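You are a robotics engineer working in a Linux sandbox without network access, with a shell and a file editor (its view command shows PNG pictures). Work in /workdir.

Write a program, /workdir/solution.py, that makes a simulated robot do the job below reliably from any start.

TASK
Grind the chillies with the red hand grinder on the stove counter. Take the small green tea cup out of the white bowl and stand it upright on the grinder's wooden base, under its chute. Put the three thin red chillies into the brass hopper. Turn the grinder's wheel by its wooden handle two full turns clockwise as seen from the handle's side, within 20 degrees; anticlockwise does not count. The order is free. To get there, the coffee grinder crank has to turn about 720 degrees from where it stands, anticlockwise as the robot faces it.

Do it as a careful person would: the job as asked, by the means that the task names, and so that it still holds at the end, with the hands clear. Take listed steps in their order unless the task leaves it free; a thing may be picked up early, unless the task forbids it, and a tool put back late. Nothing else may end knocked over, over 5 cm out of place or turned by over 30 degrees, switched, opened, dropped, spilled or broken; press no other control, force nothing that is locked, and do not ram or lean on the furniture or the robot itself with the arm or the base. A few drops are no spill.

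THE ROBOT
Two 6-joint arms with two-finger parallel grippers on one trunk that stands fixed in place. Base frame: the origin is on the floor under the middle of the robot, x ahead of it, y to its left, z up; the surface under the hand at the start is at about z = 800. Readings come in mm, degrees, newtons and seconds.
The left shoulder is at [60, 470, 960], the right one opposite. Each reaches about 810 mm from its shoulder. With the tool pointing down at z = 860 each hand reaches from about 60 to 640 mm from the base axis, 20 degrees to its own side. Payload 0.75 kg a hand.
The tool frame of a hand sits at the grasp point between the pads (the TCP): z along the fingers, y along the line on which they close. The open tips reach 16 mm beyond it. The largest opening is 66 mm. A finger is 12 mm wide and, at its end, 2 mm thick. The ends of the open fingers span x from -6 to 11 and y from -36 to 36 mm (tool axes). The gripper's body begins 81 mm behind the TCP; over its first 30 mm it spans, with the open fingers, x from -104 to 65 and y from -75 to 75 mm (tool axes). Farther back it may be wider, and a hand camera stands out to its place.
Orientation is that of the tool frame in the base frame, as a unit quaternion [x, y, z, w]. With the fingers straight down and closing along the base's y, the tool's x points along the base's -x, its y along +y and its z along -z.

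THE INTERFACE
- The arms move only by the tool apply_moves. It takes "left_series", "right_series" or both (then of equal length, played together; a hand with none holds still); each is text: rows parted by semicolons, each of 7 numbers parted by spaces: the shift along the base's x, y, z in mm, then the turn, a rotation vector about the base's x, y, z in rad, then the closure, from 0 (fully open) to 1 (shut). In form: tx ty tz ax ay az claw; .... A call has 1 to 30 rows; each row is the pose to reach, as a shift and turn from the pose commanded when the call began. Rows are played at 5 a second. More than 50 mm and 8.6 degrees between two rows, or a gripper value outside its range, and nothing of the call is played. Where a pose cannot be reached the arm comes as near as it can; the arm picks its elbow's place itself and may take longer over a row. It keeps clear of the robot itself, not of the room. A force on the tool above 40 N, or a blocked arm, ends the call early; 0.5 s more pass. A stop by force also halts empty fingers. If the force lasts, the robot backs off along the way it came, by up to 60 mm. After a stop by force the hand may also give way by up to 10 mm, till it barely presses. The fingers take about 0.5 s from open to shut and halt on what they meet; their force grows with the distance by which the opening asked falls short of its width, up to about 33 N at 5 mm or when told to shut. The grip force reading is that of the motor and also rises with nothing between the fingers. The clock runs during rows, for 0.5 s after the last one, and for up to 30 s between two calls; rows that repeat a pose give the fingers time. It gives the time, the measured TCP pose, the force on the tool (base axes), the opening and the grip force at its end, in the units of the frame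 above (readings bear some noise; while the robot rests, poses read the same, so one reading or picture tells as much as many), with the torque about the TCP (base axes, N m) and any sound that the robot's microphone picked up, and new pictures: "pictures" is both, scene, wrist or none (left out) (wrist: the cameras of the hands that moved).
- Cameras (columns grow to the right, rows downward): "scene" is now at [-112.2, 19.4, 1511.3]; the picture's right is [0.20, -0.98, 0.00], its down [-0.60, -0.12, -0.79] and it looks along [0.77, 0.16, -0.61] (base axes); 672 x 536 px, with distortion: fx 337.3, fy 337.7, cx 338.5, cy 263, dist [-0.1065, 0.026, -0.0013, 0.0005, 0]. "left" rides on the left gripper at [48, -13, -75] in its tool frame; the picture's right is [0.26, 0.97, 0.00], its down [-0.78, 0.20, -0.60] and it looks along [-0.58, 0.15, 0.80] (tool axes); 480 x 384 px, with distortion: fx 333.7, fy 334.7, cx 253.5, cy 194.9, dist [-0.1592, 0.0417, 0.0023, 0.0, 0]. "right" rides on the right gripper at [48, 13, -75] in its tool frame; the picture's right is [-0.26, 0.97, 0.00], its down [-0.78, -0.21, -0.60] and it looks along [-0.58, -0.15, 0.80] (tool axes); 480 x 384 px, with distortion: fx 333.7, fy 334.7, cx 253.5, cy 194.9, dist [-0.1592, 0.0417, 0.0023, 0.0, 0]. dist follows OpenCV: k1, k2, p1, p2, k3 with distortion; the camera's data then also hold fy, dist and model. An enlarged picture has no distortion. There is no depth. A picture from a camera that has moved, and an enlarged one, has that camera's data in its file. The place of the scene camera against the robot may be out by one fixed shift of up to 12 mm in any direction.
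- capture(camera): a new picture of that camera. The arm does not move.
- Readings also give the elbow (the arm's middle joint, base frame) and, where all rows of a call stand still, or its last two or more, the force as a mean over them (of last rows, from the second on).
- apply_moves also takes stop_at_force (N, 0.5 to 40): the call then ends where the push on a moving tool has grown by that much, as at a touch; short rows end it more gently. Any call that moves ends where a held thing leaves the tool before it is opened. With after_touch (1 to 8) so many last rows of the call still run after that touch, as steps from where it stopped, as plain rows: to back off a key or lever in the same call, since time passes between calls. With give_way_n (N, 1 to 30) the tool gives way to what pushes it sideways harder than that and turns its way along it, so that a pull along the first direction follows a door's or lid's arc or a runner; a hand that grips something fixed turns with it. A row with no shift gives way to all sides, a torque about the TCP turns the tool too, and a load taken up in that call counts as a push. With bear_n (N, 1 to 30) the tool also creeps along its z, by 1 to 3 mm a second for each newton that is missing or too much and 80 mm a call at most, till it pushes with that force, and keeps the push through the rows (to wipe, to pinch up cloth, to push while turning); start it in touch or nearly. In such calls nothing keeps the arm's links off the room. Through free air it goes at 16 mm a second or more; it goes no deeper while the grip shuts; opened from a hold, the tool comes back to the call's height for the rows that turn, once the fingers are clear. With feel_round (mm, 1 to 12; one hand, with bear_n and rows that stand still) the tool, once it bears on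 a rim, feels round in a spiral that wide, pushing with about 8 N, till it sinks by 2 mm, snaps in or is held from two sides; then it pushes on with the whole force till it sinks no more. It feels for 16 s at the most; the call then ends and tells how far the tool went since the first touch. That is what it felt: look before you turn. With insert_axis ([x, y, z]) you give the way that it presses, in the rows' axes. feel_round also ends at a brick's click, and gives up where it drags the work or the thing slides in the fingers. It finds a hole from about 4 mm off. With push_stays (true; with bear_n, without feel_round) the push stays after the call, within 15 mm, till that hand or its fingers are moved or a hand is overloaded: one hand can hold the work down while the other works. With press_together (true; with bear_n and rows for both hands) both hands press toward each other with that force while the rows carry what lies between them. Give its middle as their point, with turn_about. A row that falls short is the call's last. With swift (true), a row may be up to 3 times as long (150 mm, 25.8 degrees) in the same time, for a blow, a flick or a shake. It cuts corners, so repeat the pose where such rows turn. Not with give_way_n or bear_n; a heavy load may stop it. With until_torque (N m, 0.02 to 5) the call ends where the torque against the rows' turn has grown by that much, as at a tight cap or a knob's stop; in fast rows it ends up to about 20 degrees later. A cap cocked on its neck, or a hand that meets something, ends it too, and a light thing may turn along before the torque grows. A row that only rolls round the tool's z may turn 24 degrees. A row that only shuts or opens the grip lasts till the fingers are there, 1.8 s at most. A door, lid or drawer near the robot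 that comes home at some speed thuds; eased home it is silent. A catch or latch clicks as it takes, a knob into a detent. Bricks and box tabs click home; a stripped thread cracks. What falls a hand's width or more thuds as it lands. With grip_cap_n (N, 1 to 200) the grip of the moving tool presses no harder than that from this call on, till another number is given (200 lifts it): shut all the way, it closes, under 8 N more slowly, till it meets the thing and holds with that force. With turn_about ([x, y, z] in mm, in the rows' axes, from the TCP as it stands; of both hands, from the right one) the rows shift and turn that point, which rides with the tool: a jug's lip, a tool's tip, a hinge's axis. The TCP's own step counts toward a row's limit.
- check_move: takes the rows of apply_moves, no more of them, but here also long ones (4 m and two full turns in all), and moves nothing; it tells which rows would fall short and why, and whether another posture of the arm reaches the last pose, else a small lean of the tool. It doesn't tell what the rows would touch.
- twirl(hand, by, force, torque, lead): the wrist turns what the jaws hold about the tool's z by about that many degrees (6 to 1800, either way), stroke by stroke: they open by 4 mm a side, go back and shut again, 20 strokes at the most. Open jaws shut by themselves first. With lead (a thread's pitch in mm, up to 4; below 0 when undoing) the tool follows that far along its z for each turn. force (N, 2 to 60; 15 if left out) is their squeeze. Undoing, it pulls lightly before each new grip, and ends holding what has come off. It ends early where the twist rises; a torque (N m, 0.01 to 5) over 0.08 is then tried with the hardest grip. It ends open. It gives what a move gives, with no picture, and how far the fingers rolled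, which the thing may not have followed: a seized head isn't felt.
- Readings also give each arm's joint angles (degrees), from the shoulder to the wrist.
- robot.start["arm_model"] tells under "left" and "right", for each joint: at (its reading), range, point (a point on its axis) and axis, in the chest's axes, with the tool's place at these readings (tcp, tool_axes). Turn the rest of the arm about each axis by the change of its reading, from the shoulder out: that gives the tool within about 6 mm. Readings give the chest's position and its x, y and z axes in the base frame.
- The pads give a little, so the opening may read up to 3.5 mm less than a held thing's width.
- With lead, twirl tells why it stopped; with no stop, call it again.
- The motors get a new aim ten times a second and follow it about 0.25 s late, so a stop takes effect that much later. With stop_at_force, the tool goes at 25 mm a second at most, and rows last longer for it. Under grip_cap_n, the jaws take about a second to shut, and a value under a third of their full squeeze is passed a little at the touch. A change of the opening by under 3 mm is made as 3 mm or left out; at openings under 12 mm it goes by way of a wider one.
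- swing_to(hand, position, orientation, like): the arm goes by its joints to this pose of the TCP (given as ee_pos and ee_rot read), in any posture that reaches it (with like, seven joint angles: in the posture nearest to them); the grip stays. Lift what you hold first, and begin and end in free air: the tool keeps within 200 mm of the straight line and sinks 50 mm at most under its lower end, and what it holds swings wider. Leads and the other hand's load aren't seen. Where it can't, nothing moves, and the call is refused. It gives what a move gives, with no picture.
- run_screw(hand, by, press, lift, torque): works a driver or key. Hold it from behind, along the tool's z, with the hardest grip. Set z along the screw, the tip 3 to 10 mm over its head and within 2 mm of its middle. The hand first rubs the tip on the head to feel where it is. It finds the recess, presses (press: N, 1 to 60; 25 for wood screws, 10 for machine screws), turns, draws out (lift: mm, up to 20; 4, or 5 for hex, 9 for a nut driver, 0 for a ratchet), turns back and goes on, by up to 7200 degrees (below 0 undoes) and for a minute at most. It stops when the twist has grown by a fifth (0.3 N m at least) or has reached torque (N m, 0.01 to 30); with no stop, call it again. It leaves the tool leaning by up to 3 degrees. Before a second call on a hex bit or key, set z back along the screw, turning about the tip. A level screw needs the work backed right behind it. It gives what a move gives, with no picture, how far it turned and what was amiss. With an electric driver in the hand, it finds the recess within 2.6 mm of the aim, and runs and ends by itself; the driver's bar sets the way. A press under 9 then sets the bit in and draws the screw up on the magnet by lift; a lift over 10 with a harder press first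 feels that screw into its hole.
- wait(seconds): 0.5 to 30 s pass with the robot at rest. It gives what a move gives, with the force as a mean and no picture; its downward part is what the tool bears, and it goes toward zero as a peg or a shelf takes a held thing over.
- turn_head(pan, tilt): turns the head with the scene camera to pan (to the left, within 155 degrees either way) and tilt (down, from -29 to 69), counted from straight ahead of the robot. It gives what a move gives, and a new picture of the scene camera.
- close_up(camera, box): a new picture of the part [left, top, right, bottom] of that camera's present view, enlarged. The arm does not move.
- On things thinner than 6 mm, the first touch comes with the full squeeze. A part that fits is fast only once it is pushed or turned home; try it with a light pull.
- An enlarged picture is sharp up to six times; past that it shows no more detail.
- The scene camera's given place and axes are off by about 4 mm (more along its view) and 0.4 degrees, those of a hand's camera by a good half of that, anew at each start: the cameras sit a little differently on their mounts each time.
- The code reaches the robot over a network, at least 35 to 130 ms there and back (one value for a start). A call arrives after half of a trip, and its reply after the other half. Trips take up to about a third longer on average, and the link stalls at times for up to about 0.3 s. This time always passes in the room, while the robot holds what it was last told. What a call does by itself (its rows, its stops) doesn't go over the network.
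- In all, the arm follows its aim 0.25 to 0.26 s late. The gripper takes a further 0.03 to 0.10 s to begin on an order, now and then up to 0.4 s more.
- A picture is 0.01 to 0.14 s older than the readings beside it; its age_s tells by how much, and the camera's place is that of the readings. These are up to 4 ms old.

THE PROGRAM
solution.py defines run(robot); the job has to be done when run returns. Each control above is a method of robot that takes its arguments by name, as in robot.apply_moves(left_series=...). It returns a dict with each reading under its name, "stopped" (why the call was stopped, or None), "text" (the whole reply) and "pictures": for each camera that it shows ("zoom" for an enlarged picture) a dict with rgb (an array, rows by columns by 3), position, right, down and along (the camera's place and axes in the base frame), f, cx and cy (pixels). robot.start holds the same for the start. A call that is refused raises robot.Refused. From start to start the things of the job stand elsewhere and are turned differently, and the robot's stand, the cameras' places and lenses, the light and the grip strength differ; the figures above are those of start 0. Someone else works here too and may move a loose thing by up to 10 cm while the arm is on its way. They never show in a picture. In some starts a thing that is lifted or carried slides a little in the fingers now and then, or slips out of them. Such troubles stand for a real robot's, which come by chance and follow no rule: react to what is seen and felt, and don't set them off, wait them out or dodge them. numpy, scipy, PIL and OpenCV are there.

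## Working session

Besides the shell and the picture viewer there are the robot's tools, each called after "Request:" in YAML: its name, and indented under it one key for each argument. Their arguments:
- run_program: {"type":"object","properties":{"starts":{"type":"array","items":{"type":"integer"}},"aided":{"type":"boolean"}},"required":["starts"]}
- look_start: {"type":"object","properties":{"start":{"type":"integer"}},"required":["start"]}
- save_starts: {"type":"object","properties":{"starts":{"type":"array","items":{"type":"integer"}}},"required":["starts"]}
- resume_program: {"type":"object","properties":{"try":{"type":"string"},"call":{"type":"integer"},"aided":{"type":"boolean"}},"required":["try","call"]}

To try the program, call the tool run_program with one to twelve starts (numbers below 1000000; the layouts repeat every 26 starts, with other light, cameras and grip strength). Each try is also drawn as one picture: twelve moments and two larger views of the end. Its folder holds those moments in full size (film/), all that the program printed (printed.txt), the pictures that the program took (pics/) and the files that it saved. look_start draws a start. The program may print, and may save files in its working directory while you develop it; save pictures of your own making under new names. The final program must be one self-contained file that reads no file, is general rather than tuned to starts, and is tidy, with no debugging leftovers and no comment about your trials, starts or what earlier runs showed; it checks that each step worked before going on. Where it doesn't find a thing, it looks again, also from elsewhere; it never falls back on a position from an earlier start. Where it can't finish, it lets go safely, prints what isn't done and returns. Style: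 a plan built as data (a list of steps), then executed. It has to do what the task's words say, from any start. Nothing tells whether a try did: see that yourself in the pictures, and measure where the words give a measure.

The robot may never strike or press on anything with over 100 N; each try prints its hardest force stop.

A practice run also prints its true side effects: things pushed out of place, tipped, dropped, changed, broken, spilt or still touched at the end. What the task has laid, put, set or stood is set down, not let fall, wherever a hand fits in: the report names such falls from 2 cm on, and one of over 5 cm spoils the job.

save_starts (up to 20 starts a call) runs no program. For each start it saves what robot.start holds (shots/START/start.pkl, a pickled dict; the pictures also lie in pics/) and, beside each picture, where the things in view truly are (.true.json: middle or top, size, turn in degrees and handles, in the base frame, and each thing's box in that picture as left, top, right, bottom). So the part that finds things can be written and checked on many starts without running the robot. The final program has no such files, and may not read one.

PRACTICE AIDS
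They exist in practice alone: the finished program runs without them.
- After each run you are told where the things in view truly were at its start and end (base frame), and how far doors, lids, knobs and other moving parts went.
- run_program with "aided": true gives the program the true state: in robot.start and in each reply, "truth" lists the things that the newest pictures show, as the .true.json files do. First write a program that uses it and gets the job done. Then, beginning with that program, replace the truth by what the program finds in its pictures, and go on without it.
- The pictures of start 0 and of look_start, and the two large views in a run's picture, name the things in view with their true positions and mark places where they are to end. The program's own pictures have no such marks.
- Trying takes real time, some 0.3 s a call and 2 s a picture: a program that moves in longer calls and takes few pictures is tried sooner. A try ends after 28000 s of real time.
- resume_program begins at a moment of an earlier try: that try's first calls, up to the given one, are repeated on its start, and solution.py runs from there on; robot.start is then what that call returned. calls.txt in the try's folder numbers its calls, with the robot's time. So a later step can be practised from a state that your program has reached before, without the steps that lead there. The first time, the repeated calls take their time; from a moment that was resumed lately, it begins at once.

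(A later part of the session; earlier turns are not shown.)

```bash
cd /workdir; cat dev/a_head.py dev/i_job.py
```

```text
"""Grinds the chillies: feeds the hopper, stands the cup under the chute and turns the wheel twice.

Lengths are in millimetres and angles in degrees, in the robot's base frame."""
import copy

import cv2
import numpy as np
from scipy import ndimage
from scipy.optimize import least_squares
from scipy.spatial.transform import Rotation

COUNTER = 800.0
UP = np.array([0.0, 0.0, 1.0])
HANDS = ("right", "left")


class Trouble(Exception):
    """A step did not come out as it should. The weight tells how much of the step's patience that uses up."""

    def __init__(self, what, weight=1):
        super().__init__(what)
        self.weight = weight


# ---------------------------------------------------------------- geometry

def turn(axis, degrees):
    """Rotation matrices about axis 0, 1 or 2, for one angle or an array of them."""
    a = np.radians(degrees)
    i, j = (axis + 1) % 3, (axis + 2) % 3
    m = np.zeros(np.shape(a) + (3, 3))
    m[..., axis, axis] = 1
    m[..., i, i] = m[..., j, j] = np.cos(a)
    m[..., j, i] = np.sin(a)
    m[..., i, j] = -np.sin(a)
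    return m


def pointing(heading, tilt, roll):
    """Tool axes for fingers that lean by tilt from straight down, toward heading."""
    return turn(2, heading) @ turn(1, 180.0 - np.asarray(tilt)) @ turn(2, roll)


def rotvec(matrix):
    return Rotation.from_matrix(matrix).as_rotvec()


def rotmat(vector):
    return Rotation.from_rotvec(vector).as_matrix()


def wrap(degrees):
    return (degrees + 180.0) % 360.0 - 180.0


def norm(v):
    return np.linalg.norm(v, axis=-1)


def bearing(v):
    return np.degrees(np.arctan2(v[..., 1], v[..., 0]))


def grid(*axes):
    """All combinations of the given values, as one flat array for each."""
    return [g.ravel().astype(float) for g in np.meshgrid(*axes, indexing="ij")]


def ring(centre, radius, count, axis=2):
    a = np.arange(count) * 2 * np.pi / count
    p = np.zeros((count, 3))
    p[:, (axis + 1) % 3], p[:, (axis + 2) % 3] = np.cos(a), np.sin(a)
    return np.asarray(centre, float) + radius * p



# ---------------------------------------------------------------- the job

class Hold:
    """A thing between an arm's fingers: its grasp, balls that cover it, and the step that leaves it somewhere."""

    def __init__(self, take, load, widths, leave):
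        self.arm, self.way, self.onward = take.arm, take.way, take.onward
        self.load, self.widths, self.leave = load, widths, leave
        self.troubles = 0

    @property
    def there(self):
        return self.widths[0] < self.arm.width < self.widths[1]

    @property
    def given_up(self):
        return self.troubles > 2

    def check(self):
        if not self.there:
            raise Trouble("the fingers hold nothing")


class Job:
    """The steps of the job, and the checks that tell whether they have worked."""

    CHILLIES, TURN = 3, 720.0
    ASIDE = [(-5, 30, 50, 0, 100, 0), (0, -75, 150, 0, 75, 0)]

    def __init__(self, robot):
        self.arms = [Arm(robot, hand) for hand in HANDS]
        self.scene = Scene(robot, self.arms)
        self.held = self.goal = self.home = self.last_seen = None
        self.fed = self.misses = self.vain_searches = 0
        self.slips, self.doubt, self.untouched = [], 180, False

    @property
    def world(self):
        return self.scene.world

    # -- moving about

    def move(self, arm, q, load=None, steady=False):
        arm.follow(self.world.route(arm, q, arm.width, load, steady), 18.0 if steady else 24.0)

    def withdraw(self, arm, distance):
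        arm.go(arm.tcp - distance * arm.tool[:, 2])

    def park(self, but=None):
        for arm in self.arms:
            if arm is not but and np.abs(arm.q - arm.rest).max() > 4:
                self.move(arm, arm.rest)

    def parked(self):
        return all(np.abs(arm.q - arm.rest).max() <= 4 for arm in self.arms)

    def calibrate(self, arm):
        """An arm that is new to the job learns its errors over the bare counter; tells whether it did so now."""
        world, before = self.world, len(arm.looked)
        spots = free_spots(world, 55)
        order = norm(spots - world.grinder.origin) + 2 * np.abs(norm(spots - arm.shoulder) - 500)
        spots = spread_out(spots[order.argsort()], 7)
        while len(arm.sightings) < 3 and len(arm.looked) < len(spots):
            self.park(but=arm)
            tilts = [(0, 20, 40), (25, 35)][len(arm.looked) % 2]
            cost, q = vantage(world, arm, ring(spots[len(arm.looked)], 40, 6), tilts)
            self.move(arm, q if cost < NEVER / 2 else arm.rest)
            arm.look(self.scene.counter)
        if not arm.sightings:
            raise Trouble(f"the {arm.hand} hand's camera does not find the counter", 4)
        return len(arm.looked) > before

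    def look_at(self, spots, tilts=(0, 20, 40)):
        """A picture of these spots from one of the hands' cameras."""
        while True:
            options = [(*vantage(self.world, arm, spots, tilts), arm) for arm in self.arms]
            cost, q, arm = min(options, key=lambda option: option[0] + 2 * (not option[2].sightings))
            if cost > NEVER / 2:
                raise Trouble("no hand can look there")
            if not self.calibrate(arm):
                self.park(but=arm)
                self.move(arm, q)
                return arm.look(self.scene.counter)

    def prepare(self, planner, limit=np.inf):
        """A plan for arms whose errors are known. If it costs more than limit, the grinder is first slid elsewhere."""
        plan = planner(self.world, True)
        while plan.cost < NEVER / 2 and any([self.calibrate(arm) for arm in plan.arms]):
            plan = planner(self.world, True)
        target = plan_room(self.world, planner, plan.cost) if plan.cost > limit else None
        if target:
            self.home = self.home or self.world.grinder
            self.drag_grinder(target)
            return self.prepare(planner, max(limit, NEVER / 2))
        if plan.cost > NEVER / 2:
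            raise Trouble("no hand gets there", 3)
        return plan

    def reach(self, arm, q, width):
        """Brings the open hand close to a thing."""
        self.untouched = False
        self.park(but=arm)
        if abs(arm.width - width) > 3:
            arm.grip(width)
        self.move(arm, q)
        self.expect_grinder()

    def expect_grinder(self):
        if self.scene.check_grinder():
            raise Trouble("the grinder has been moved")

    # -- mishaps

    def recover(self):
        """After a mishap, opens a hand that carries nothing and draws it back."""
        for arm in self.arms:
            try:
                if self.held and self.held.arm is arm:
                    self.held.troubles += 1
                    if self.held.there:
                        continue
                    self.slips.append(arm.tcp)
                    self.held, self.last_seen = None, arm.tcp
                    arm.go(arm.tcp - 25 * arm.tool[:, 2] + 15 * UP)
                if arm.claw == 1:
                    arm.relax()
                    arm.grip(min(OPENING, max(arm.width + 26, 32)))
                if self.surveyed() and self.world.clearance(arm, arm.q, arm.width) < 8:
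                    self.withdraw(arm, 45)
            except Trouble as trouble:
                print(f"While drawing back: {trouble}.")

    def let_go(self):
        """Sets down what a hand still carries: on a free spot, or else on whatever lies beneath it."""
        held = self.held
        try:
            held.troubles = np.inf
            held.leave()
        except Trouble:
            self.recover()
        if self.held:
            arm, self.held = held.arm, None
            path = np.array([arm.nearest(arm.tcp - down * UP, arm.tool, arm.q) for down in range(0, 400, 3)])
            free = self.world.clearance(arm, path, arm.width, load=held.load) > -1
            try:
                arm.follow(path[:max(free.argmin(), 1)], 4.0, stop_at_force=20.0)
            except Trouble as trouble:
                print(f"While setting it down: {trouble}.")
            self.recover()

    # -- looking

    def survey(self):
        """Finds the grinder, moves an arm that hides the counter around it aside, and maps the counter."""
        grinder = self.scene.face_grinder()
        view = self.scene.wide
        pixels = view.project(np.vstack([ring(grinder.origin + z * UP, r, 24)
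                                         for z, r in ((0, 130), (0, 250), (0, 330), (160, 90), (270, 60))])[None])
        for arm in self.arms:
            poses = [arm.rest, *np.array(self.ASIDE, float)]
            hides = [view.sample(ball_shadow(view, *body_balls(arm, q)), pixels).mean() for q in poses]
            if min(hides) < hides[0] - 0.06:
                arm.rest = poses[np.argmin(hides)]
                arm.follow([arm.rest])
        self.scene.whole()
        self.scene.survey(grinder)

    def surveyed(self):
        return self.world is not None and self.world.clutter is not None

    def search(self, found, find):
        """Looks over the counter with the scene camera, then with the hands' cameras; tells whether it found something.

        The hands look where the thing was last seen and into the hidden parts, and everywhere once that was in vain."""
        world, scene = self.world, self.scene
        self.park()
        scene.check_grinder()
        find(scene.tiles())
        x, y = grid(*[np.arange(-480, 481, 16)] * 2)
        spots = world.grinder.origin + np.c_[x, y, 0 * x]
        spots[:, 2] = [world.floor(spot) for spot in spots]
        depth = world.clutter.depth(spots)
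        spots = spots[(world.distance(spots + 8 * UP, ("counter", "cup")) > 3) & (depth > 10) & (depth < 400)]
        start = world.grinder.origin if self.last_seen is None else self.last_seen
        spots = spots[scene.out_of_sight(scene.wide, spots) | (norm((spots - start)[:, :2]) < 60)
                      | (self.vain_searches > 0)]
        for _ in range(8):
            if found() or not len(spots):
                break
            near = norm(spots[:, None] - spots) < 70
            group = near[(near.sum(1) - 0.15 * norm((spots - start)[:, :2])).argmax()]
            try:
                view = self.look_at(spots[group][::1 + group.sum() // 16])
                find([view])
                group |= ~scene.out_of_sight(view, spots) & (norm(spots - view.position) < 420)
            except Trouble:
                self.recover()
            spots = spots[~group]
        self.vain_searches = 0 if found() else self.vain_searches + 1
        return bool(found())

    def look_over(self):
        """Looks whether the grinder and the cup are where they should be, and whether a chilli is left over."""
        world, scene = self.world, self.scene
        self.park()
        scene.check_grinder()
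        views, stood = scene.tiles(), self.cup_stands()
        scene.find_chillies(views)
        if stood and not (scene.find_cup(views) and self.cup_stands()):
            if not scene.find_cup([self.look_at(Cup(world.grinder.world(Grinder.CUP_SPOT)).hoops(4))]):
                world.cup = None
        self.untouched = True

    def looked_over(self):
        return self.untouched

    # -- the cup

    def find_cup(self):
        if not self.search(self.cup_found, self.scene.find_cup):
            raise Trouble("the cup is nowhere to be seen", 4)

    def cup_found(self):
        return self.world.cup is not None

    def stand_cup(self):
        if self.held is None:
            self.take_cup()
        if self.held:
            self.leave_cup()

    def take_cup(self):
        world, scene = self.world, self.scene
        if not self.cup_found():
            return self.find_cup()
        take = self.prepare(plan_cup, NEVER / 2)
        arm, planned = take.arm, world.cup
        self.last_seen = planned.foot
        self.reach(arm, take.q[0], OPENING)
        for place in take.places[2:4]:
            view = arm.look(scene.counter)
            if not scene.find_cup([view]) and not scene.glimpses_cup(view):
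                world.cup = None
                raise Trouble("the cup is no longer there")
            shift = world.cup.foot - planned.foot
            if norm(shift) > 20 or world.cup.axis @ planned.axis < 0.97:
                raise Trouble("the cup has been moved")
            arm.go(place + shift, take.tool, 6.0, within=1.0)
        if not 50 < arm.grip(0, 18) < 63:
            raise Trouble("the fingers did not close on the cup")
        self.held = Hold(take, cup_load(world.cup, arm.tcp, arm.tool), (48, 63), self.leave_cup)
        world.cup = None
        arm.go(take.places[4] + shift, take.tool, 8.0)
        self.held.check()

    def leave_cup(self):
        """Stands the cup in the hand under the chute, or on the counter if it has to be taken again from there."""
        world, held = self.world, self.held
        arm, feet = held.arm, [world.grinder.world(Grinder.CUP_SPOT) if held.onward is None else held.onward]
        if held.given_up:
            feet = spread_out(free_spots(world, 55), 10) + feet
        leave = cheapest(cup_leave(world, arm, held.way, foot) for foot in feet)
        if leave.cost > NEVER / 2:
            raise Trouble("the hand cannot stand the cup there")
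        self.move(arm, leave.q[5], held.load, steady=True)
        held.check()
        self.expect_grinder()
        arm.look(self.scene.counter)
        arm.go(leave.places[4], leave.tool, 8.0, within=2.0)
        arm.go(leave.places[3] - 2 * UP, leave.tool, 2.5)
        self.held, self.last_seen, world.cup = None, leave.onward, Cup(leave.onward)
        arm.grip(OPENING)
        arm.go(leave.places[0], leave.tool, 6.0)
        if not self.scene.find_cup([arm.look(self.scene.counter)]):
            world.cup = None

    def cup_stands(self):
        cup, grinder = self.world.cup, self.world.grinder
        return cup is not None and cup.upright and norm(cup.foot - grinder.world(Grinder.CUP_SPOT)) < 16

    # -- the chillies

    def feed_chilli(self):
        if self.held is None:
            self.take_chilli() if self.world.chillies else self.find_chilli()
        if self.held:
            self.leave_chilli()

    def find_chilli(self):
        """Searches for a chilli. One that slipped right above the hopper and lies nowhere around has fallen into it."""
        world = self.world
        if self.search(lambda: world.chillies, self.scene.find_chillies):
            return
        column = world.grinder.world(Grinder.COLUMN)
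        others = [place for place in self.slips if norm((place - column)[:2]) > 110 or place[2] < COUNTER + 230]
        if len(others) == len(self.slips):
            raise Trouble("no more chillies are to be seen", 7)
        self.fed, self.slips = self.fed + len(self.slips) - len(others), others

    def next_chilli(self):
        """The chilli to take next; one that was seen only in part is looked at first."""
        world = self.world
        chilli = min(world.chillies, key=lambda c: (c.put_off, not c.whole, -world.grinder.distance(c.middle)))
        chilli.put_off += 1
        if chilli.whole:
            return chilli
        world.chillies.remove(chilli)
        self.scene.find_chillies([self.look_at(ring(chilli.middle, 35, 8))])
        near = [c for c in world.chillies if norm(c.middle - chilli.middle) < 45]
        if not near:
            raise Trouble("what looked like a chilli is none")
        near[0].put_off = chilli.put_off
        return near[0]

    def take_chilli(self):
        world, scene = self.world, self.scene
        planned, misses = self.next_chilli(), self.misses
        take = self.prepare(lambda supposed, thorough: plan_chilli(supposed, thorough, planned, misses),
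                            NEVER / 2 if planned.put_off > 1 else np.inf)
        arm, (tilt, roll, hold, width) = take.arm, take.way
        self.last_seen, self.misses = planned.middle, misses + 1
        self.reach(arm, take.q[0], OPENING if world.clearance(arm, take.q[0], OPENING) > 12 else width)
        view = arm.look(scene.counter)
        seen = min(scene.chillies_in(view), key=lambda c: norm(c.middle - planned.middle), default=None)
        facing = seen.way @ planned.way if seen else 0
        if abs(facing) < 0.96 or norm(seen.middle - planned.middle) > 18 or (facing < 0 and seen.whole and not misses):
            world.chillies.remove(planned)
            scene.find_chillies([view])
            raise Trouble("the chilli does not lie as expected")
        across, shift = np.cross(UP, planned.way), seen.middle - planned.middle
        shift = shift if seen.whole else across * (shift @ across)
        arm.grip(width)
        arm.go(take.places[1] + shift, take.tool, 10.0, within=2.5)
        self.touch_down(arm, take.places[2] + shift - min(misses, 3) * UP, take.tool)
        if not 2.5 < arm.grip(0, 10) < 14:
            raise Trouble("the fingers did not close on the chilli")
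        world.chillies.remove(planned)
        self.held = Hold(take, chilli_load(tilt, roll, hold), (2.5, 14), self.leave_chilli)
        arm.go(arm.tcp - 40 * take.tool[:, 2] + 8 * UP, take.tool, 8.0)
        self.held.check()
        self.misses = 0

    @staticmethod
    def touch_down(arm, place, tool):
        """Brings the finger tips to the counter, where they are to stay without pressing on it."""
        arm.go(place - 2 * UP, tool, 4.0, within=2.5, tries=1)
        arm.go(np.r_[place[:2], max(arm.tcp[2], place[2] - 2) + 0.7], tool, 1.0)

    def leave_chilli(self):
        held = self.held
        if held.given_up:
            self.lay_chilli(chilli_beds(self.world, 5))
        elif held.onward:
            self.lay_chilli([held.onward])
        else:
            self.drop_chilli()

    def lay_chilli(self, beds):
        """Lays the chilli in the hand on the counter, to be taken again from there."""
        held = self.held
        arm, ways = held.arm, [chilli_leave(self.world, held.arm, held.way, bed) for bed in beds]
        if not ways or cheapest(ways).cost > NEVER / 2:
            raise Trouble("the hand cannot lay the chilli down")
        leave = cheapest(ways)
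        self.move(arm, leave.q[0], held.load)
        held.check()
        arm.look(self.scene.counter)
        arm.go(leave.places[-1] + 2 * UP, leave.tool, 6.0)
        self.held = None
        self.world.chillies.append(leave.onward)
        arm.grip(26)
        arm.go(leave.places[0], leave.tool)

    def drop_chilli(self):
        """Lays the chilli in the hand into the hopper."""
        held = self.held
        arm, drop = held.arm, Hopper(self.world, held.arm).drop(held.load)
        if drop.cost > NEVER / 2:
            raise Trouble("the hopper is out of reach")
        self.move(arm, drop.q[0], held.load)
        held.check()
        self.expect_grinder()
        arm.look(self.scene.counter)
        arm.go(drop.places[1], drop.tool, 8.0, within=2.5)
        held.check()
        try:
            arm.go(drop.places[2], drop.tool, 5.0, within=3.0, tries=1)
        except Trouble:
            if norm(arm.tcp - drop.places[2]) > 40:
                raise
        self.held, self.fed = None, self.fed + 1
        arm.grip(20)
        arm.go(drop.places[0], drop.tool, 8.0)

    def chillies_fed(self):
        return self.fed >= self.CHILLIES and not any(chilli.whole for chilli in self.world.chillies)

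    # -- the wheel

    def read_wheel(self):
        """Measures the wheel's angle, near the one that it should have; tells whether that worked."""
        grinder = self.world.grinder
        around = np.arange(0, 360, 45) if grinder.angle is None else grinder.angle + np.arange(-40, 41, 20)
        view = self.scene.zoom(grinder.world(Grinder.HUB), 170)
        for looks_left in (3, 2, 1, 0):
            angle = crank_angle(view, arm_shadow(view, self.arms), grinder, self.doubt)
            if angle is not None:
                grinder.angle, self.doubt = angle, 30
                return True
            if looks_left:
                view = self.look_at(grinder.world(grinder.crank(around, Grinder.GRIP)), (0, 20, 40, 60))
        return False

    def find_handle(self):
        if self.world.grinder.angle is None and not self.read_wheel():
            raise Trouble("the wheel's handle is not to be seen")
        self.goal, self.doubt = self.world.grinder.angle + self.TURN, 30

    def handle_found(self):
        return self.goal is not None

    def turn_wheel(self):
        if not self.handle_found():
            self.find_handle()
        self.read_wheel()
        if self.wheel_turned():
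            return
        strokes = self.prepare(lambda supposed, _: Strokes(supposed, self.goal), 125)
        for stroke in strokes.run:
            self.stroke(strokes, *stroke)
        self.park()
        self.read_wheel()

    def stroke(self, strokes, arm, flip, way, first, last):
        """Takes the handle at one angle, leads it to another and lets go."""
        angles = np.linspace(first, last, 2 + int(abs(last - first) / 4))
        tcps, tools = strokes.pose(way, angles)
        path = arm.solve(tcps, tools, flip)[0]
        self.reach(arm, arm.solve(tcps[0] - Strokes.BACK * tools[0, :, 2], tools[0], flip)[0], Strokes.OPENING)
        self.doubt = 60
        arm.go(tcps[0], tools[0], 8.0, within=1.5)
        if not 17 < arm.grip(0, 12) < 28:
            raise Trouble("the fingers did not close on the handle")
        try:
            for part in np.array_split(path[1:], 1 + len(path) // 18):
                arm.follow(part, 10.0)
                if not 17 < arm.width < 28:
                    raise Trouble("the handle slipped out of the fingers")
        except Trouble:
            last = angles[norm(tcps - arm.tcp).argmin()]
            raise
        finally:
            self.world.grinder.angle = last
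        self.doubt = 30
        arm.grip(Strokes.OPENING)
        self.withdraw(arm, Strokes.BACK)

    def wheel_turned(self):
        return self.goal is not None and self.doubt <= 30 and -10 < self.world.grinder.angle - self.goal < 14

    # -- the grinder's place

    def drag_grinder(self, target):
        """Takes the grinder by its column and slides it along the counter."""
        drag = self.prepare(lambda supposed, _: plan_drag(supposed, target))
        arm, start = drag.arm, self.world.grinder
        self.reach(arm, drag.q[0], OPENING)
        arm.look(self.scene.counter)
        arm.go(drag.places[-1], drag.tool, 6.0, within=2.0)
        if not 35 < arm.grip(0) < 50:
            raise Trouble("the fingers did not close on the grinder's column")
        tcp, tool = arm.pose(arm.q)
        try:
            arm.go(target.world(start.local(drag.places[-1])), target.axes @ start.axes.T @ drag.tool, 4.0)
        finally:
            self.world.place_grinder(start.moved(arm.tcp - tcp, wrap(bearing(arm.tool[:, 1]) - bearing(tool[:, 1]))))
        arm.relax()
        arm.grip(OPENING)
        self.withdraw(arm, 80)
        self.park()
        if not self.scene.check_grinder(anew=True):
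            raise Trouble("the grinder is not seen well enough")

    def put_back(self):
        self.drag_grinder(self.home)

    def grinder_back(self):
        home, grinder = self.home, self.world.grinder
        return home is None or (norm(grinder.origin - home.origin) < 28 and abs(wrap(grinder.yaw - home.yaw)) < 16)


# ---------------------------------------------------------------- the plan

# Each step: what it is for, the action, the check that it has worked, and how many tries it may take.
SURVEY = ("survey the counter", Job.survey, Job.surveyed, 3)
FEED = ("put the chillies into the hopper", Job.feed_chilli, Job.chillies_fed, 20)
STAND = ("stand the cup under the chute", Job.stand_cup, Job.cup_stands, 12)
TURN = ("turn the wheel twice", Job.turn_wheel, Job.wheel_turned, 7)
PUT_BACK = ("put the grinder back", Job.put_back, Job.grinder_back, 4)
LOOK_OVER = ("look the work over", Job.look_over, Job.looked_over, 2)
PARK = ("draw the hands back", Job.park, Job.parked, 3)

PLAN = [
    SURVEY,
    ("find the wheel's handle", Job.find_handle, Job.handle_found, 2),
    ("find the cup", Job.find_cup, Job.cup_found, 6),
    FEED,
    STAND,
    LOOK_OVER,
    FEED,
    STAND,
    TURN,
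    PUT_BACK,
    LOOK_OVER,
    STAND,
    PARK,
]


def carry_out(job, name, action, check, tries):
    """Repeats a step's action until its check holds or its tries are used up."""
    while tries > 0 and not (job.held is None and check(job)):
        try:
            action(job)
            tries -= 1
        except Trouble as trouble:
            print(f"While trying to {name}: {trouble}.")
            tries -= trouble.weight
            job.recover()
    if job.held:
        job.let_go()


def run(robot):
    job = Job(robot)
    for step in PLAN:
        carry_out(job, *step)
        if not job.surveyed():
            print("Not done: the grinder was not found, so nothing was touched.")
            return
    for name, _, check, _ in (FEED, STAND, TURN, PUT_BACK, PARK):
        print(("Done: " if check(job) else "Not done: ") + name + ".")
```

```bash
cd /workdir; cat dev/e_arm.py dev/h_plan.py
```

```text
# ---------------------------------------------------------------- the arms

OPENING = 66.0
LOW = np.array([-175.0, -104, 2, -175, -105, -175])
HIGH = np.array([175.0, 70, 178, 175, 126, 175])
UPPER_ARM, FOREARM, HAND = np.array([60.0, 0, 300]), 300.0, 200.0
STRETCH = 598.0


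class Kinematics:
    """One arm's geometry, with the errors that its camera has shown so far."""

    SPREAD = np.r_[[9.0] * 3, 1.0, 1.0, 1.2, 2.5, 1.5, 2.5, [1.5] * 3, [0.25] * 3]

    def __init__(self, hand, start):
        model = start["arm_model"][hand]
        self.hand = hand
        self.sign = np.sign(model["axis"][0][2])
        self.shoulder = np.add(start["chest position"], model["point"][1])
        tool, view = Rotation.from_quat(start[hand + "_ee_rot"]).as_matrix(), View(start["pictures"][hand])
        self.lens, self.lens_axes = (view.position - start[hand + "_ee_pos"]) @ tool, view.axes @ tool
        self.rest = np.delete(np.array(start[hand + "_joint angles"], float), 2)
        self.errors = np.zeros(15)
        self.looked, self.sightings = [], []
        self.nudge = np.zeros(3)

    def chain(self, q):
        """TCP, tool axes, elbow, wrist and forearm axes of the ideal arm."""
        q = np.asarray(q, float)
        upper = turn(2, self.sign * q[..., 0]) @ turn(1, q[..., 1])
        elbow = self.shoulder + upper @ UPPER_ARM
        fore = upper @ turn(1, q[..., 2]) @ turn(2, self.sign * q[..., 3])
        wrist = elbow + FOREARM * fore[..., 2]
        tool = fore @ turn(1, q[..., 4]) @ turn(2, self.sign * q[..., 5])
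        return wrist + HAND * tool[..., 2], tool, elbow, wrist, fore

    def links(self, q):
        """The same for the real arm, when its motors read q."""
        tcp, tool, elbow, wrist, fore = self.chain(q + self.errors[3:9])
        shift = self.errors[:3] + self.nudge
        return tcp + shift, tool, elbow + shift, wrist + shift, fore

    def pose(self, q):
        return self.links(q)[:2]

    def solve(self, tcp, tool, flip):
        """Motor angles for true poses, with the wrist bent one way or the other, and their room to spare."""
        w = tcp - self.errors[:3] - self.nudge - HAND * tool[..., 2] - self.shoulder
        span, upper = norm(w), norm(UPPER_ARM)
        lean = np.degrees(np.arctan2(UPPER_ARM[0], UPPER_ARM[2]))

        def corner(a, b, opposite):
            return np.degrees(np.arccos(np.clip((a * a + b * b - opposite ** 2) / (2 * a * b), -1, 1)))

        shoulder = np.degrees(np.arctan2(norm(w[..., :2]), w[..., 2])) - corner(span, upper, FOREARM) - lean
        elbow = 180 - corner(upper, FOREARM, span) + lean
        m = np.swapaxes(turn(2, bearing(w)) @ turn(1, shoulder + elbow), -1, -2) @ tool
        q = np.stack([self.sign * bearing(w), shoulder, elbow,
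                      self.sign * np.degrees(np.arctan2(flip * m[..., 1, 2], flip * m[..., 0, 2])),
                      flip * np.degrees(np.arccos(np.clip(m[..., 2, 2], -1, 1))),
                      self.sign * np.degrees(np.arctan2(flip * m[..., 2, 1], -flip * m[..., 2, 0]))], -1)
        q = q - self.errors[3:9]
        return q, np.minimum(np.minimum(q - LOW, HIGH - q).min(-1), STRETCH - span)

    def nearest(self, tcp, tool, like):
        """The motor angles for one true pose that differ least from like."""
        options = [self.solve(tcp, tool, flip)[0] for flip in (1, -1)]
        return min(options, key=lambda q: np.abs(q - like).sum())

    def camera(self, q, errors):
        """Where the hand's camera is with these errors."""
        tcp, tool = self.chain(q + errors[3:9])[:2]
        return (tcp + errors[:3] + tool @ (self.lens + errors[9:12]),
                self.lens_axes @ (tool @ rotmat(np.radians(errors[12:]))).T)

    def learn(self, q, view, covariance):
        """Takes in one sighting of the camera's true place, and fits the errors to all of them."""
        slack = np.diag([0.9 ** 2] * 3 + [0.15 ** 2] * 3)
        weight = np.linalg.cholesky(np.linalg.inv(covariance + slack)).T
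        self.sightings.append((q, view.position, view.axes, weight))

        def gap(sighting, errors):
            position, axes = self.camera(sighting[0], errors)
            return np.r_[sighting[1] - position, np.degrees(rotvec(sighting[2].T @ axes))]

        def misfit(errors):
            return np.concatenate([s[3] @ gap(s, errors) for s in self.sightings[-40:]] + [errors / self.SPREAD])

        self.errors = least_squares(misfit, self.errors, loss="soft_l1", f_scale=2.0, max_nfev=8).x
        rest = slack @ np.linalg.solve(covariance + slack, gap(self.sightings[-1], self.errors))
        tcp = self.chain(q + self.errors[3:9])[0] + self.errors[:3]
        self.nudge = np.clip(rest[:3] + np.cross(np.radians(rest[3:]), tcp - view.position), -3, 3)

    def lag(self, q):
        """How far each joint ends from its command, after moving up and after moving down."""
        tcp, _, _, wrist, _ = self.chain(q)
        lever = (norm((tcp - self.shoulder)[:2]) + norm((wrist - self.shoulder)[:2])) / 2
        return (np.array([-0.18, 0.002 * lever - 0.65, -0.17, -0.2, -0.15, -0.25]),
                np.array([0.18, 0.004 * lever + 0.55, 0.68, 0.2, 0.28, 0.25]))


class Arm(Kinematics):
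    """Moves one arm so that it truly gets where it is sent."""

    def __init__(self, robot, hand):
        super().__init__(hand, robot.start)
        self.robot = robot
        self.take(robot.start)
        self.command, self.claw = None, 0.0

    def take(self, reply):
        """Reads the arm's state from a reply; the TCP's reading is finer than the joints'."""
        self.reply = reply
        self.read_pose = (np.array(reply[self.hand + "_ee_pos"], float),
                          Rotation.from_quat(reply[self.hand + "_ee_rot"]).as_matrix())
        joints = np.delete(np.array(reply[self.hand + "_joint angles"], float), 2)

        def misfit(q):
            tcp, tool = self.chain(q)[:2]
            return np.r_[tcp - self.read_pose[0], 200 * rotvec(tool @ self.read_pose[1].T), 0.3 * (q - joints)]

        self.q = least_squares(misfit, joints, max_nfev=6).x
        self.width = reply[self.hand + "_width"]
        self.force = np.array(reply[self.hand + "_force"], float)

    @property
    def tcp(self):
        return self.pose(self.q)[0]

    @property
    def tool(self):
        return self.pose(self.q)[1]

    def swing(self, q):
        """Goes to q joint by joint; this also tells anew what pose is commanded."""
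        tcp, tool = self.chain(q)[:2]
        try:
            self.take(self.robot.swing_to(hand=self.hand, position=tcp.tolist(), like=np.insert(q, 2, 0).tolist(),
                                          orientation=Rotation.from_matrix(tool).as_quat().tolist()))
        except self.robot.Refused as refusal:
            raise Trouble(f"the {self.hand} arm cannot swing there: {refusal}")
        self.command = None if self.reply["stopped"] else q

    def hold_still(self):
        if self.command is None:
            self.swing(self.q - np.mean(self.lag(self.q), axis=0))
        if self.command is None:
            raise Trouble(f"the {self.hand} arm is blocked")

    def relax(self):
        """Stops pushing: the pose that the arm has becomes the commanded one."""
        self.command = None
        self.hold_still()

    def play(self, commands, **options):
        """Plays joint commands as rows, in as many calls as it takes."""
        self.hold_still()
        commands = [*self.steps([self.command, commands[0]], 27.0), *commands[1:]]
        for first in range(0, len(commands), 30):
            part = np.array(commands[first:first + 30])
            (p0, r0), (p, r) = self.chain(self.command)[:2], self.chain(part)[:2]
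            rows = np.c_[p - p0, rotvec(r @ r0.T), np.full(len(part), self.claw)]
            series = ";".join(" ".join(f"{v:.5f}" for v in row) for row in rows)
            try:
                self.take(self.robot.apply_moves(**{self.hand + "_series": series}, pictures="none", **options))
            except self.robot.Refused as refusal:
                raise Trouble(f"the {self.hand} arm cannot move so: {refusal}")
            self.command = None if self.reply["stopped"] else part[-1]
            if self.reply["stopped"]:
                raise Trouble(f"the {self.hand} arm was stopped: {self.reply['stopped']}")

    def steps(self, path, stride):
        """Cuts a path of joint angles into steps in which no part of the hand goes farther than stride."""
        fine = [path[0]]
        for a, b in zip(path, path[1:]):
            fine += list(np.linspace(a, b, 2 + int(2 * np.abs(b - a).max()))[1:])
        fine = np.array(fine)
        tcp, tool, _, wrist, _ = self.chain(fine)
        spin = norm(rotvec(tool[1:] @ tool[:-1].transpose(0, 2, 1)))
        length = np.max([norm(np.diff(tcp, axis=0)), norm(np.diff(wrist, axis=0)), 200 * spin,
                         3 * np.abs(np.diff(fine, axis=0)).max(1)], axis=0)
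        gone = np.r_[0, np.cumsum(length + 1e-6)]
        at = np.linspace(0, gone[-1], 2 + int(gone[-1] / stride))[1:]
        return np.stack([np.interp(at, gone, joint) for joint in fine.T], -1)

    def leads(self, goals, dead=0.03):
        """The commands that bring the sticky joints along these goals."""
        self.hold_still()
        commands, at, lead = [], self.q, self.command - self.q
        for goal in goals:
            up, down = self.lag(goal)
            lead = np.where(goal - at > dead, -up, np.where(goal - at < -dead, -down, lead))
            at = np.where(np.abs(goal - at) > dead, goal, at)
            commands.append(np.clip(at + lead, LOW + 0.3, HIGH - 0.3))
        return commands

    def follow(self, path, stride=20.0, **options):
        """Goes along a path of joint angles. A nearly straight wrist is passed joint by joint."""
        goals = self.steps([self.q, *path], stride)
        straight = np.abs(goals[:, 4]) < 7
        for part in np.split(np.arange(len(goals)), np.flatnonzero(np.diff(straight)) + 1):
            if straight[part[0]] and np.ptp(np.vstack([self.q, goals[part]])[:, 3]) + 20 * (stride > 15) > 15:
                for i in [*part[2:-1:3], part[-1]]:
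                    self.swing(self.leads(goals[i:i + 1])[0])
            else:
                self.play(self.leads(goals[part]), **options)

    def line(self, tcp, tool):
        """Joint angles along the straight way to a true pose."""
        p0, r0 = self.pose(self.q)
        spin, path = rotvec(tool @ r0.T), [self.q]
        for t in np.linspace(0, 1, 2 + int(max(norm(tcp - p0), 200 * norm(spin)) / 8))[1:]:
            path.append(self.nearest(p0 + t * (tcp - p0), rotmat(t * spin) @ r0, path[-1]))
        if norm(self.pose(path[-1])[0] - tcp) > 4 or (path < LOW - 3).any() or (path > HIGH + 3).any():
            raise Trouble(f"the {self.hand} arm does not reach that far")
        return path[1:]

    def settle(self, tcp, tool, within, tries=4):
        """Corrects what the joints' friction has left over, without pressing hard on what may be in the way."""
        goal = self.nearest(tcp, tool, self.q)
        up, down = self.lag(goal)
        for _ in range(tries):
            if norm(self.tcp - tcp) < within:
                break
            self.hold_still()
            error, lag = goal - self.q, self.q - self.command
            lag = np.where(error > 0, np.clip(lag, up - 0.6, up), np.clip(lag, down, down + 0.6))
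            self.play([np.where(np.abs(error) > 0.05, goal - lag, self.command)] * 2)

    def go(self, tcp, tool=None, stride=10.0, within=None, tries=4):
        tool = self.tool if tool is None else tool
        self.follow(self.line(tcp, tool), stride)
        if within:
            self.settle(tcp, tool, within, tries)

    def grip(self, width, cap=200.0):
        """Brings the fingers to that opening, pressing no harder than cap; gives the opening reached."""
        self.hold_still()
        self.claw = 1 - width / OPENING
        self.play([self.command] * (1 if width else 3), grip_cap_n=cap)
        return self.width

    def look(self, counter):
        """A picture of the hand's camera, placed as well as is known; the arm learns from it."""
        view = View(self.robot.capture(camera=self.hand)["pictures"][self.hand], self)
        view.position, view.axes = self.camera(self.q, self.errors)
        covariance = counter.locate(view, 45 if len(self.sightings) < 3 else 20)
        if covariance is not None:
            self.learn(self.q, view, covariance)
        view.position, view.axes = self.camera(self.q, self.errors)
        view.position = view.position + self.nudge
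        self.looked.append(self.q)
        return view


# ---------------------------------------------------------------- choosing poses

NEVER = 1e6


def strain(gap, spare, least=3.0):
    """The cost of a pose, from its distance to other things and to the arm's limits."""
    cost = (np.maximum(22 - gap, 0) / 7) ** 2 + (np.maximum(16 - spare, 0) / 9) ** 2
    return np.where((gap > least) & (spare > 1), cost, NEVER)


def rate(world, arm, places, tools, width, least=3.0, **allowed):
    """Joint angles and cost for each way of bending the wrist and each candidate.

    A candidate is one orientation of the tool and a few places that it passes in a row."""
    q, spare = (np.array(v) for v in zip(*(arm.solve(places, tools[:, None], flip) for flip in (1, -1))))
    spare = np.minimum(spare, 2 * (np.abs(q[..., 4]) - 9)).min(-1)
    good = (spare > 1) & (np.abs(np.diff(q, axis=2)).max((2, 3), initial=0) < 60)
    gap = np.zeros(good.shape)
    if good.any():
        gap[good] = world.clearance(arm, q[good], width, **allowed).min(-1)
    return q, strain(gap, spare, least)


def travel(q, start):
    """A small cost for getting from start to these joint angles."""
    return np.abs(q - start) @ np.array([3, 3, 3, 6, 5, 2]) / 1000


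def vantage(world, arm, spots, tilts):
    """The cost and joint angles of the best pose from which the hand's camera sees these spots."""
    heading, tilt, roll, away = grid(np.arange(0, 360, 30), tilts, np.arange(0, 360, 45), (230, 300))
    axes = pointing(heading, tilt, roll)
    lens = spots.mean(0) - axes[..., 2] * away[:, None]
    tools = axes @ turn(0, 14) @ arm.lens_axes
    q, cost = rate(world, arm, (lens - tools @ arm.lens)[:, None], tools, OPENING, least=24)
    cost = cost + travel(q[:, :, 0], arm.q) + tilt / 100
    for earlier in arm.looked[-4:]:
        cost = cost + 2 * np.exp(-(norm(q[:, :, 0] - earlier) / 70) ** 2)
    for flip, i in np.array(np.unravel_index(np.argsort(cost, axis=None)[:60], cost.shape)).T:
        if cost[flip, i] < NEVER:
            cost[flip, i] += 6 * world.grinder.hides(spots, lens[i], 4.0, 12.0).mean() - 100
    flip, i = np.unravel_index(cost.argmin(), cost.shape)
    return cost[flip, i] + 100, q[flip, i, 0]


def free_spots(world, room):
    """Places on the bare counter with room around them, those between the arms first."""
    x, y = grid(np.arange(-600, 601, 30), np.arange(-600, 601, 30))
    spots = world.grinder.origin + np.c_[x, y, 0 * x]
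    gap = world.distance(spots + 12 * UP, ("counter",))
    for chilli in world.chillies:
        gap = np.minimum(gap, chilli.distance(spots))
    good = (gap > room) & (world.clutter.depth(spots) > 70) & (world.clutter.depth(spots) < 300)
    far = np.max([norm(spots - arm.shoulder) for arm in world.arms], axis=0) - 0.7 * np.minimum(gap, 110)
    return spots[good][np.argsort(far[good])]


def spread_out(spots, count):
    """The first few of these spots that lie apart."""
    chosen = []
    for spot in spots:
        if len(chosen) < count and all(norm(spot - other) > 65 for other in chosen):
            chosen.append(spot)
    return chosen


def cheapest(options):
    return min(options, key=lambda option: option.cost)


class Grasp:
    """The cheapest of some ways to take or to leave a thing: an orientation, and places from afar to the end.

    way holds the numbers that tell how the thing sits in the fingers, and onward where it is to be left."""

    def __init__(self, arm, q, cost, places, tools, ways=()):
        flip, self.number = np.unravel_index(cost.argmin(), cost.shape)
        self.arm, self.q, self.cost = arm, q[flip, self.number], cost[flip, self.number]
        self.places, self.tool = places[self.number], tools[self.number]
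        self.arms, self.way, self.onward = [arm], [numbers[self.number] for numbers in ways], None

    def then(self, onward, cost):
        grasp = copy.copy(self)
        grasp.onward, grasp.cost = onward, self.cost + cost
        return grasp


# -- the cup

HEADINGS = np.arange(0, 360, 10)


def cup_load(cup, tcp, tool):
    """Balls that cover a cup between the fingers, in tool axes."""
    hoops = cup.foot + np.vstack([ring(UP * 36, 21, 8), ring(UP * 9, 13, 6)]) @ cup.axes.T
    return np.c_[(hoops - tcp) @ tool, np.full(len(hoops), 9.0)]


def cup_poses(world, arm, cup, tilt, roll, height, heading):
    """Rates ways that bring the tips of the open fingers to both sides of a cup's rim.

    The places lead in from afar, then up until the cup is free, then a little aside."""
    tools = cup.axes @ pointing(heading, tilt, roll)
    end = cup.foot + np.outer(height, cup.axis) - tools @ np.array([2.5, 0, 7.0])
    above = end + UP * (72.0 if world.bowl and world.bowl.distance(cup.middle) < 45 else 14.0)
    aside = above + 12 * UP + 60 * np.cross(UP, tools[..., 1]) * np.cos(np.radians(roll))[:, None]
    places = np.stack([*(end - back * tools[..., 2] for back in (75, 45, 22, 0)), above, aside], 1)
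    q, cost = rate(world, arm, places, tools, OPENING, -3.0, fingers_may=("cup",), body_may=("cup",))
    return q, cost + travel(q[:, :, 0], arm.q) + (height - 39) / 8, places, tools


def cup_grasp(world, arm, cup, foot):
    """The best grasp by which this arm takes the cup and can stand it at foot."""
    ways = grid([0, 10, 20, *range(28, 66, 3)], (0, 180), (39, 43), HEADINGS)
    q, cost, places, tools = cup_poses(world, arm, cup, *ways)
    later = cup_poses(world, arm, Cup(foot), *ways)[1].reshape(2, -1, len(HEADINGS)).min(-1)
    return Grasp(arm, q, cost + np.repeat(later, len(HEADINGS), axis=1), places, tools, ways[:3])


def cup_leave(world, arm, way, foot):
    """The best way to stand a cup that is held like this at foot."""
    q, cost, places, tools = cup_poses(world, arm, Cup(foot), *grid(*way, HEADINGS))
    return Grasp(arm, q, cost + 4 * (np.sign(q[:, :, 0, 4]) != np.sign(arm.q[4])), places, tools).then(foot, 0)


def plan_cup(world, thorough):
    """The grasp that takes the cup to the grinder, or else to a spot from where it can be taken on."""
    goal = world.grinder.world(Grinder.CUP_SPOT)

    def best(cup, foot):
        return cheapest(cup_grasp(world, arm, cup, foot) for arm in world.arms)

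    options = [best(world.cup, goal).then(None, 0)]
    if thorough and options[0].cost > 26:
        options += [best(world.cup, spot).then(spot, 4 + best(Cup(spot), goal).cost)
                    for spot in spread_out(free_spots(world, 65), 6)]
    return cheapest(options)


# -- the chillies

TIPS = np.array([2.5, 0.0, 11.0])


def chilli_load(tilt, roll, hold):
    """Balls along a chilli that was taken so, in tool axes."""
    return np.c_[TIPS + np.outer(np.linspace(-26, 26, 5) - hold, pointing(0, tilt, roll)[0]), np.full(5, 4.0)]


def chilli_poses(world, arm, chilli, tilt, roll, hold, lean, skew, width):
    """Rates ways that bring the finger tips down on both sides of a chilli."""
    tools = turn(2, bearing(chilli.way) + skew) @ turn(0, lean) @ pointing(0, tilt, roll)
    tips, floor = hand_balls(arm.hand, width - 6)[0], chilli.middle[2] - Chilli.RADIUS
    end = chilli.middle + np.outer(hold, chilli.way) - tools @ TIPS
    end[:, 2] = floor + 0.5 - (placed(tips, np.zeros(3), tools)[..., 2] - tips[:, 3]).min(-1)
    places = np.stack([chilli.middle - tools @ np.array([-14.0, 0, 76]), end - 22 * tools[..., 2], end], 1)
    q, cost = rate(world, arm, places + 8 * UP * (floor > COUNTER + 5), tools, width, fingers_may=("counter",))
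    for other in world.chillies:
        if other is not chilli:
            cost = cost + np.maximum(6 - other.distance(placed(tips, end, tools)).min(-1), 0)
    return q, cost + travel(q[:, :, 0], arm.q), places, tools


def chilli_grasp(world, arm, chilli, misses, hopper=None):
    """The best way to take a chilli, varied after misses; with a hopper, one that also lets it be laid in low."""
    tilts, rolls, holds, leans = np.arange(-60, 61, 10), (0, 180), (-18, -9, 0), (0, -10, 10, -20, 20)
    later = [hopper.drop(chilli_load(*way)).cost if hopper else 0 for way in zip(*grid(tilts, rolls, holds))]
    tilt, roll, hold, lean = grid(tilts, rolls, holds, leans)
    awkward = np.repeat(later, len(leans)) + (tilt / 45) ** 2 + (lean / 7) ** 2 + np.abs(hold + 15) / 4
    awkward += np.random.default_rng(misses).uniform(0, 4 * misses, len(tilt))
    options = []
    for skew, width, extra in ((0, 32, 0), (0, 22, 2), (25, 32, 4), (-25, 32, 4), (45, 42, 8), (-45, 42, 8)):
        if not options or cheapest(options).cost > extra + 3:
            q, cost, places, tools = chilli_poses(world, arm, chilli, tilt, roll, hold, lean, skew, width)
            options.append(Grasp(arm, q, cost + awkward + extra, places, tools, (tilt, roll, hold, 0 * tilt + width)))
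    return cheapest(options)


def chilli_leave(world, arm, way, laid):
    """The way to lay a chilli that is held like this on the counter again."""
    return Grasp(arm, *chilli_poses(world, arm, laid, *grid(*way[:3], 0), 0, 24.0)).then(laid, 0)


def chilli_beds(world, count):
    """Ways in which a chilli could lie on free spots of the counter."""
    return [Chilli(spot + Chilli.RADIUS * UP, turn(2, heading)[:, 0])
            for spot in spread_out(free_spots(world, 60), count) for heading in range(0, 360, 45)]


def plan_chilli(world, thorough, chilli, misses):
    """The grasp that takes this chilli to the hopper, or else to a spot from where it can be taken on."""
    hoppers = [Hopper(world, arm) for arm in world.arms]

    def best(target):
        return cheapest(chilli_grasp(world, hopper.arm, target, misses, hopper) for hopper in hoppers)

    options = [best(chilli)]
    if thorough and options[0].cost > 24:
        take = cheapest(chilli_grasp(world, arm, chilli, misses) for arm in world.arms)
        for laid in chilli_beds(world, 3) if take.cost + 10 < options[0].cost else []:
            leave = chilli_leave(world, take.arm, take.way, laid)
            if leave.cost < 6:
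                options.append(take.then(laid, 8 + leave.cost + best(laid).cost))
    return cheapest(options)


class Hopper:
    """The poses in which an arm's finger tips fit into the hopper."""

    REST = 217.0

    def __init__(self, world, arm):
        self.arm, self.grinder = arm, world.grinder
        heading, tilt, roll, beyond, height = grid(np.arange(0, 360, 20), np.arange(0, 71, 10), np.arange(0, 360, 30),
                                                   (0, 10, 20), np.arange(232, 282, 7))
        tools = pointing(heading, tilt, roll)
        end = self.grinder.world(Grinder.COLUMN) + np.outer(height, UP) + beyond[:, None] * turn(2, heading)[..., 0]
        places = (end - tools @ TIPS)[:, None] + np.array([45.0, 18, 0])[:, None] * (UP - tools[..., 2])[:, None]
        q, cost = rate(world, arm, places, tools, 20.0, 4.0)
        good = (cost < NEVER).any(0) | (np.arange(len(tools)) == 0)
        self.q, self.cost, self.places, self.tools = q[:, good], cost[:, good], places[good], tools[good]

    def drop(self, load):
        """The best way to lay in a chilli that is held like this."""
        points = self.grinder.local(placed(load, self.places[:, -1], self.tools)) - Grinder.COLUMN
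        fall = points[..., 2].mean(1) - self.REST
        fits = (Grinder.SHAPE(points).min(1) > 3) & (norm(points[..., :2]).max(1) < 48) & (fall < 38)
        fits &= points[..., 2].min(1) > self.REST
        cost = self.cost + (np.maximum(fall - 10, 0) / 7) ** 2 + NEVER * ~fits + travel(self.q[:, :, 0], self.arm.q)
        return Grasp(self.arm, self.q, cost, self.places, self.tools)


# -- the wheel and the grinder

class Strokes:
    """The cheapest run of strokes that turns the crank to an angle, out of all the ways to hold its handle."""

    STEP, OPENING, BACK = 10, 48.0, 45.0

    def __init__(self, world, goal):
        self.grinder = world.grinder
        self.skew, self.side, self.along, self.offset = grid(np.arange(-30, 91, 15), (0, 180), (100, 112),
                                                             np.arange(0, 360, 15))
        ways, angles = np.arange(len(self.skew))[:, None], self.grinder.angle + np.arange(0, 360, self.STEP)
        tcp, tools = self.pose(ways, angles)
        tcp, tools = tcp.reshape(-1, 1, 3), tools.reshape(-1, 3, 3)
        shape, tables = (2, len(ways), len(angles)), []
        allowed = dict(fingers_may=("handle",), body_may=("handle",))
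        for arm in world.arms:
            q, hold = rate(world, arm, tcp, tools, 24.0, **allowed)
            good, end = (hold < NEVER).any(0), np.full(hold.shape, NEVER)
            places = tcp[good] - np.array([self.BACK, 20, 0])[:, None] * tools[good, None, :, 2]
            end[:, good] = rate(world, arm, places, tools[good], self.OPENING, **allowed)[1]
            tables.append((q.reshape(shape + (6,)), hold.reshape(shape), end.reshape(shape)))
        q, hold, end = (np.array(table) for table in zip(*tables))
        self.cost, run = self.chain(q, hold + (3 * np.sin(np.radians(self.offset)) ** 4)[:, None], end, goal)
        self.run = [(world.arms[number], 1 - 2 * flip, *rest) for number, flip, *rest in run]
        self.arms = [arm for arm in world.arms if any(stroke[0] is arm for stroke in self.run)]

    def pose(self, way, angle):
        """The TCP and the tool's axes for a way of holding the handle when the crank is at that angle."""
        grinder = self.grinder
        tool = grinder.axes @ turn(0, 90 - angle + self.offset[way]) @ pointing(180, self.skew[way], self.side[way])
        return grinder.world(grinder.crank(angle, self.along[way])) - tool @ np.array([2.5, 0, 0]), tool

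    def chain(self, q, hold, end, goal):
        """The least cost, and its strokes as (arm's number, bend of the wrist, way, first angle, last angle)."""
        start, shape, count = self.grinder.angle, hold.shape[:3], hold.shape[3]
        length = max(1, int(round((goal - start) / self.STEP)))
        hold, end, q = hold.reshape(-1, count), end.reshape(-1, count), q.reshape(-1, count, 6)
        jump = np.abs(q - np.roll(q, 1, 1)).max(-1) > 30
        best = {0: (0.0, [])}
        for a in range(length):
            worst = hold[:, a % count]
            for b in range(a + 1, min(a + 20, length) + 1) if a in best else []:
                worst = np.maximum(worst, hold[:, b % count] + NEVER * jump[:, b % count])
                cost = best[a][0] + 6 + worst * (1 + (b - a) / 12) + (end[:, a % count] + end[:, b % count]) / 2
                if cost.min() < best.get(b, (NEVER / 3,))[0]:
                    angles = start + a * self.STEP, goal if b == length else start + b * self.STEP
                    best[b] = (cost.min(), best[a][1] + [(*np.unravel_index(cost.argmin(), shape), *angles)])
        return best.get(length, (NEVER, []))


def plan_drag(world, target, new=False):
    """The best way to hold the grinder's column while it is slid to target; a new place must have room itself."""
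    home = world.grinder
    shift, twist = target.world(Grinder.COLUMN) - home.world(Grinder.COLUMN), wrap(target.yaw - home.yaw)
    stages = [home.moved(t * shift, t * twist) for t in np.linspace(0, 1, 5)]
    board = np.array(grid([-1, 0, 1], np.linspace(-1, 1, 5), 1)).T * Grinder.BASE
    outside = np.vstack([board, ring(Grinder.HUB, Grinder.CRANK + 7, 16, 0), ring(Grinder.COLUMN + UP * 271, 58, 8),
                         home.crank(home.angle, np.array([96.0, 127.0]))])
    room = [min(world.distance(stage.world(outside), ("grinder", "counter", "cup")).min(),
                world.clutter.depth(stage.world(board)).min() + 4,
                *(chilli.distance(stage.world(board)).min() - 12 for chilli in world.chillies)) for stage in stages]
    blocked = NEVER * (min(room) < min(room[0], 14 if new else room[-1], 14) - 2)
    ways = pointing(*grid(np.arange(0, 360, 15), (60, 70, 80, 90), (0, 180)))
    options = []
    for arm in world.arms:
        rated = []
        for stage in stages:
            tools = stage.axes @ ways
            places = stage.world(Grinder.COLUMN + 88 * UP) + np.array([-75.0, -35, 6])[:, None] * tools[:, None, :, 2]
            rated.append((*rate(world.supposing(stage), arm, places, tools, OPENING), places, tools))
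        q, cost, places, tools = zip(*rated)
        cost = np.max(cost, axis=0) + blocked + NEVER * (np.abs(np.diff(q, axis=0)).max((0, 3, 4)) > 45)
        options.append(Grasp(arm, q[0], cost + travel(q[0][:, :, 0], arm.q), places[0], tools[0]))
    return cheapest(options).then(target, 0)


def plan_room(world, planner, cost):
    """A place for the grinder where planner finds a plan that is well below this cost, or None."""
    inward = np.r_[world.clutter.inward, 0]
    moves = sorted(np.array(grid((0, 45, 90), (0, -45, 45), np.arange(-60, 61, 30))).T, key=norm)
    best, cost = None, 0.7 * min(cost, NEVER / 4)
    for back, side, twist in moves[1:]:
        target = world.grinder.moved(side * np.cross(UP, inward) - back * inward, twist)
        total = 0.25 * norm(np.array([back, side, twist])) + 2 * plan_drag(world, target, new=True).cost
        if total < cost - 24:
            total += planner(world.supposing(target), False).cost
            best, cost = (target, total) if total < cost else (best, cost)
    return best
```

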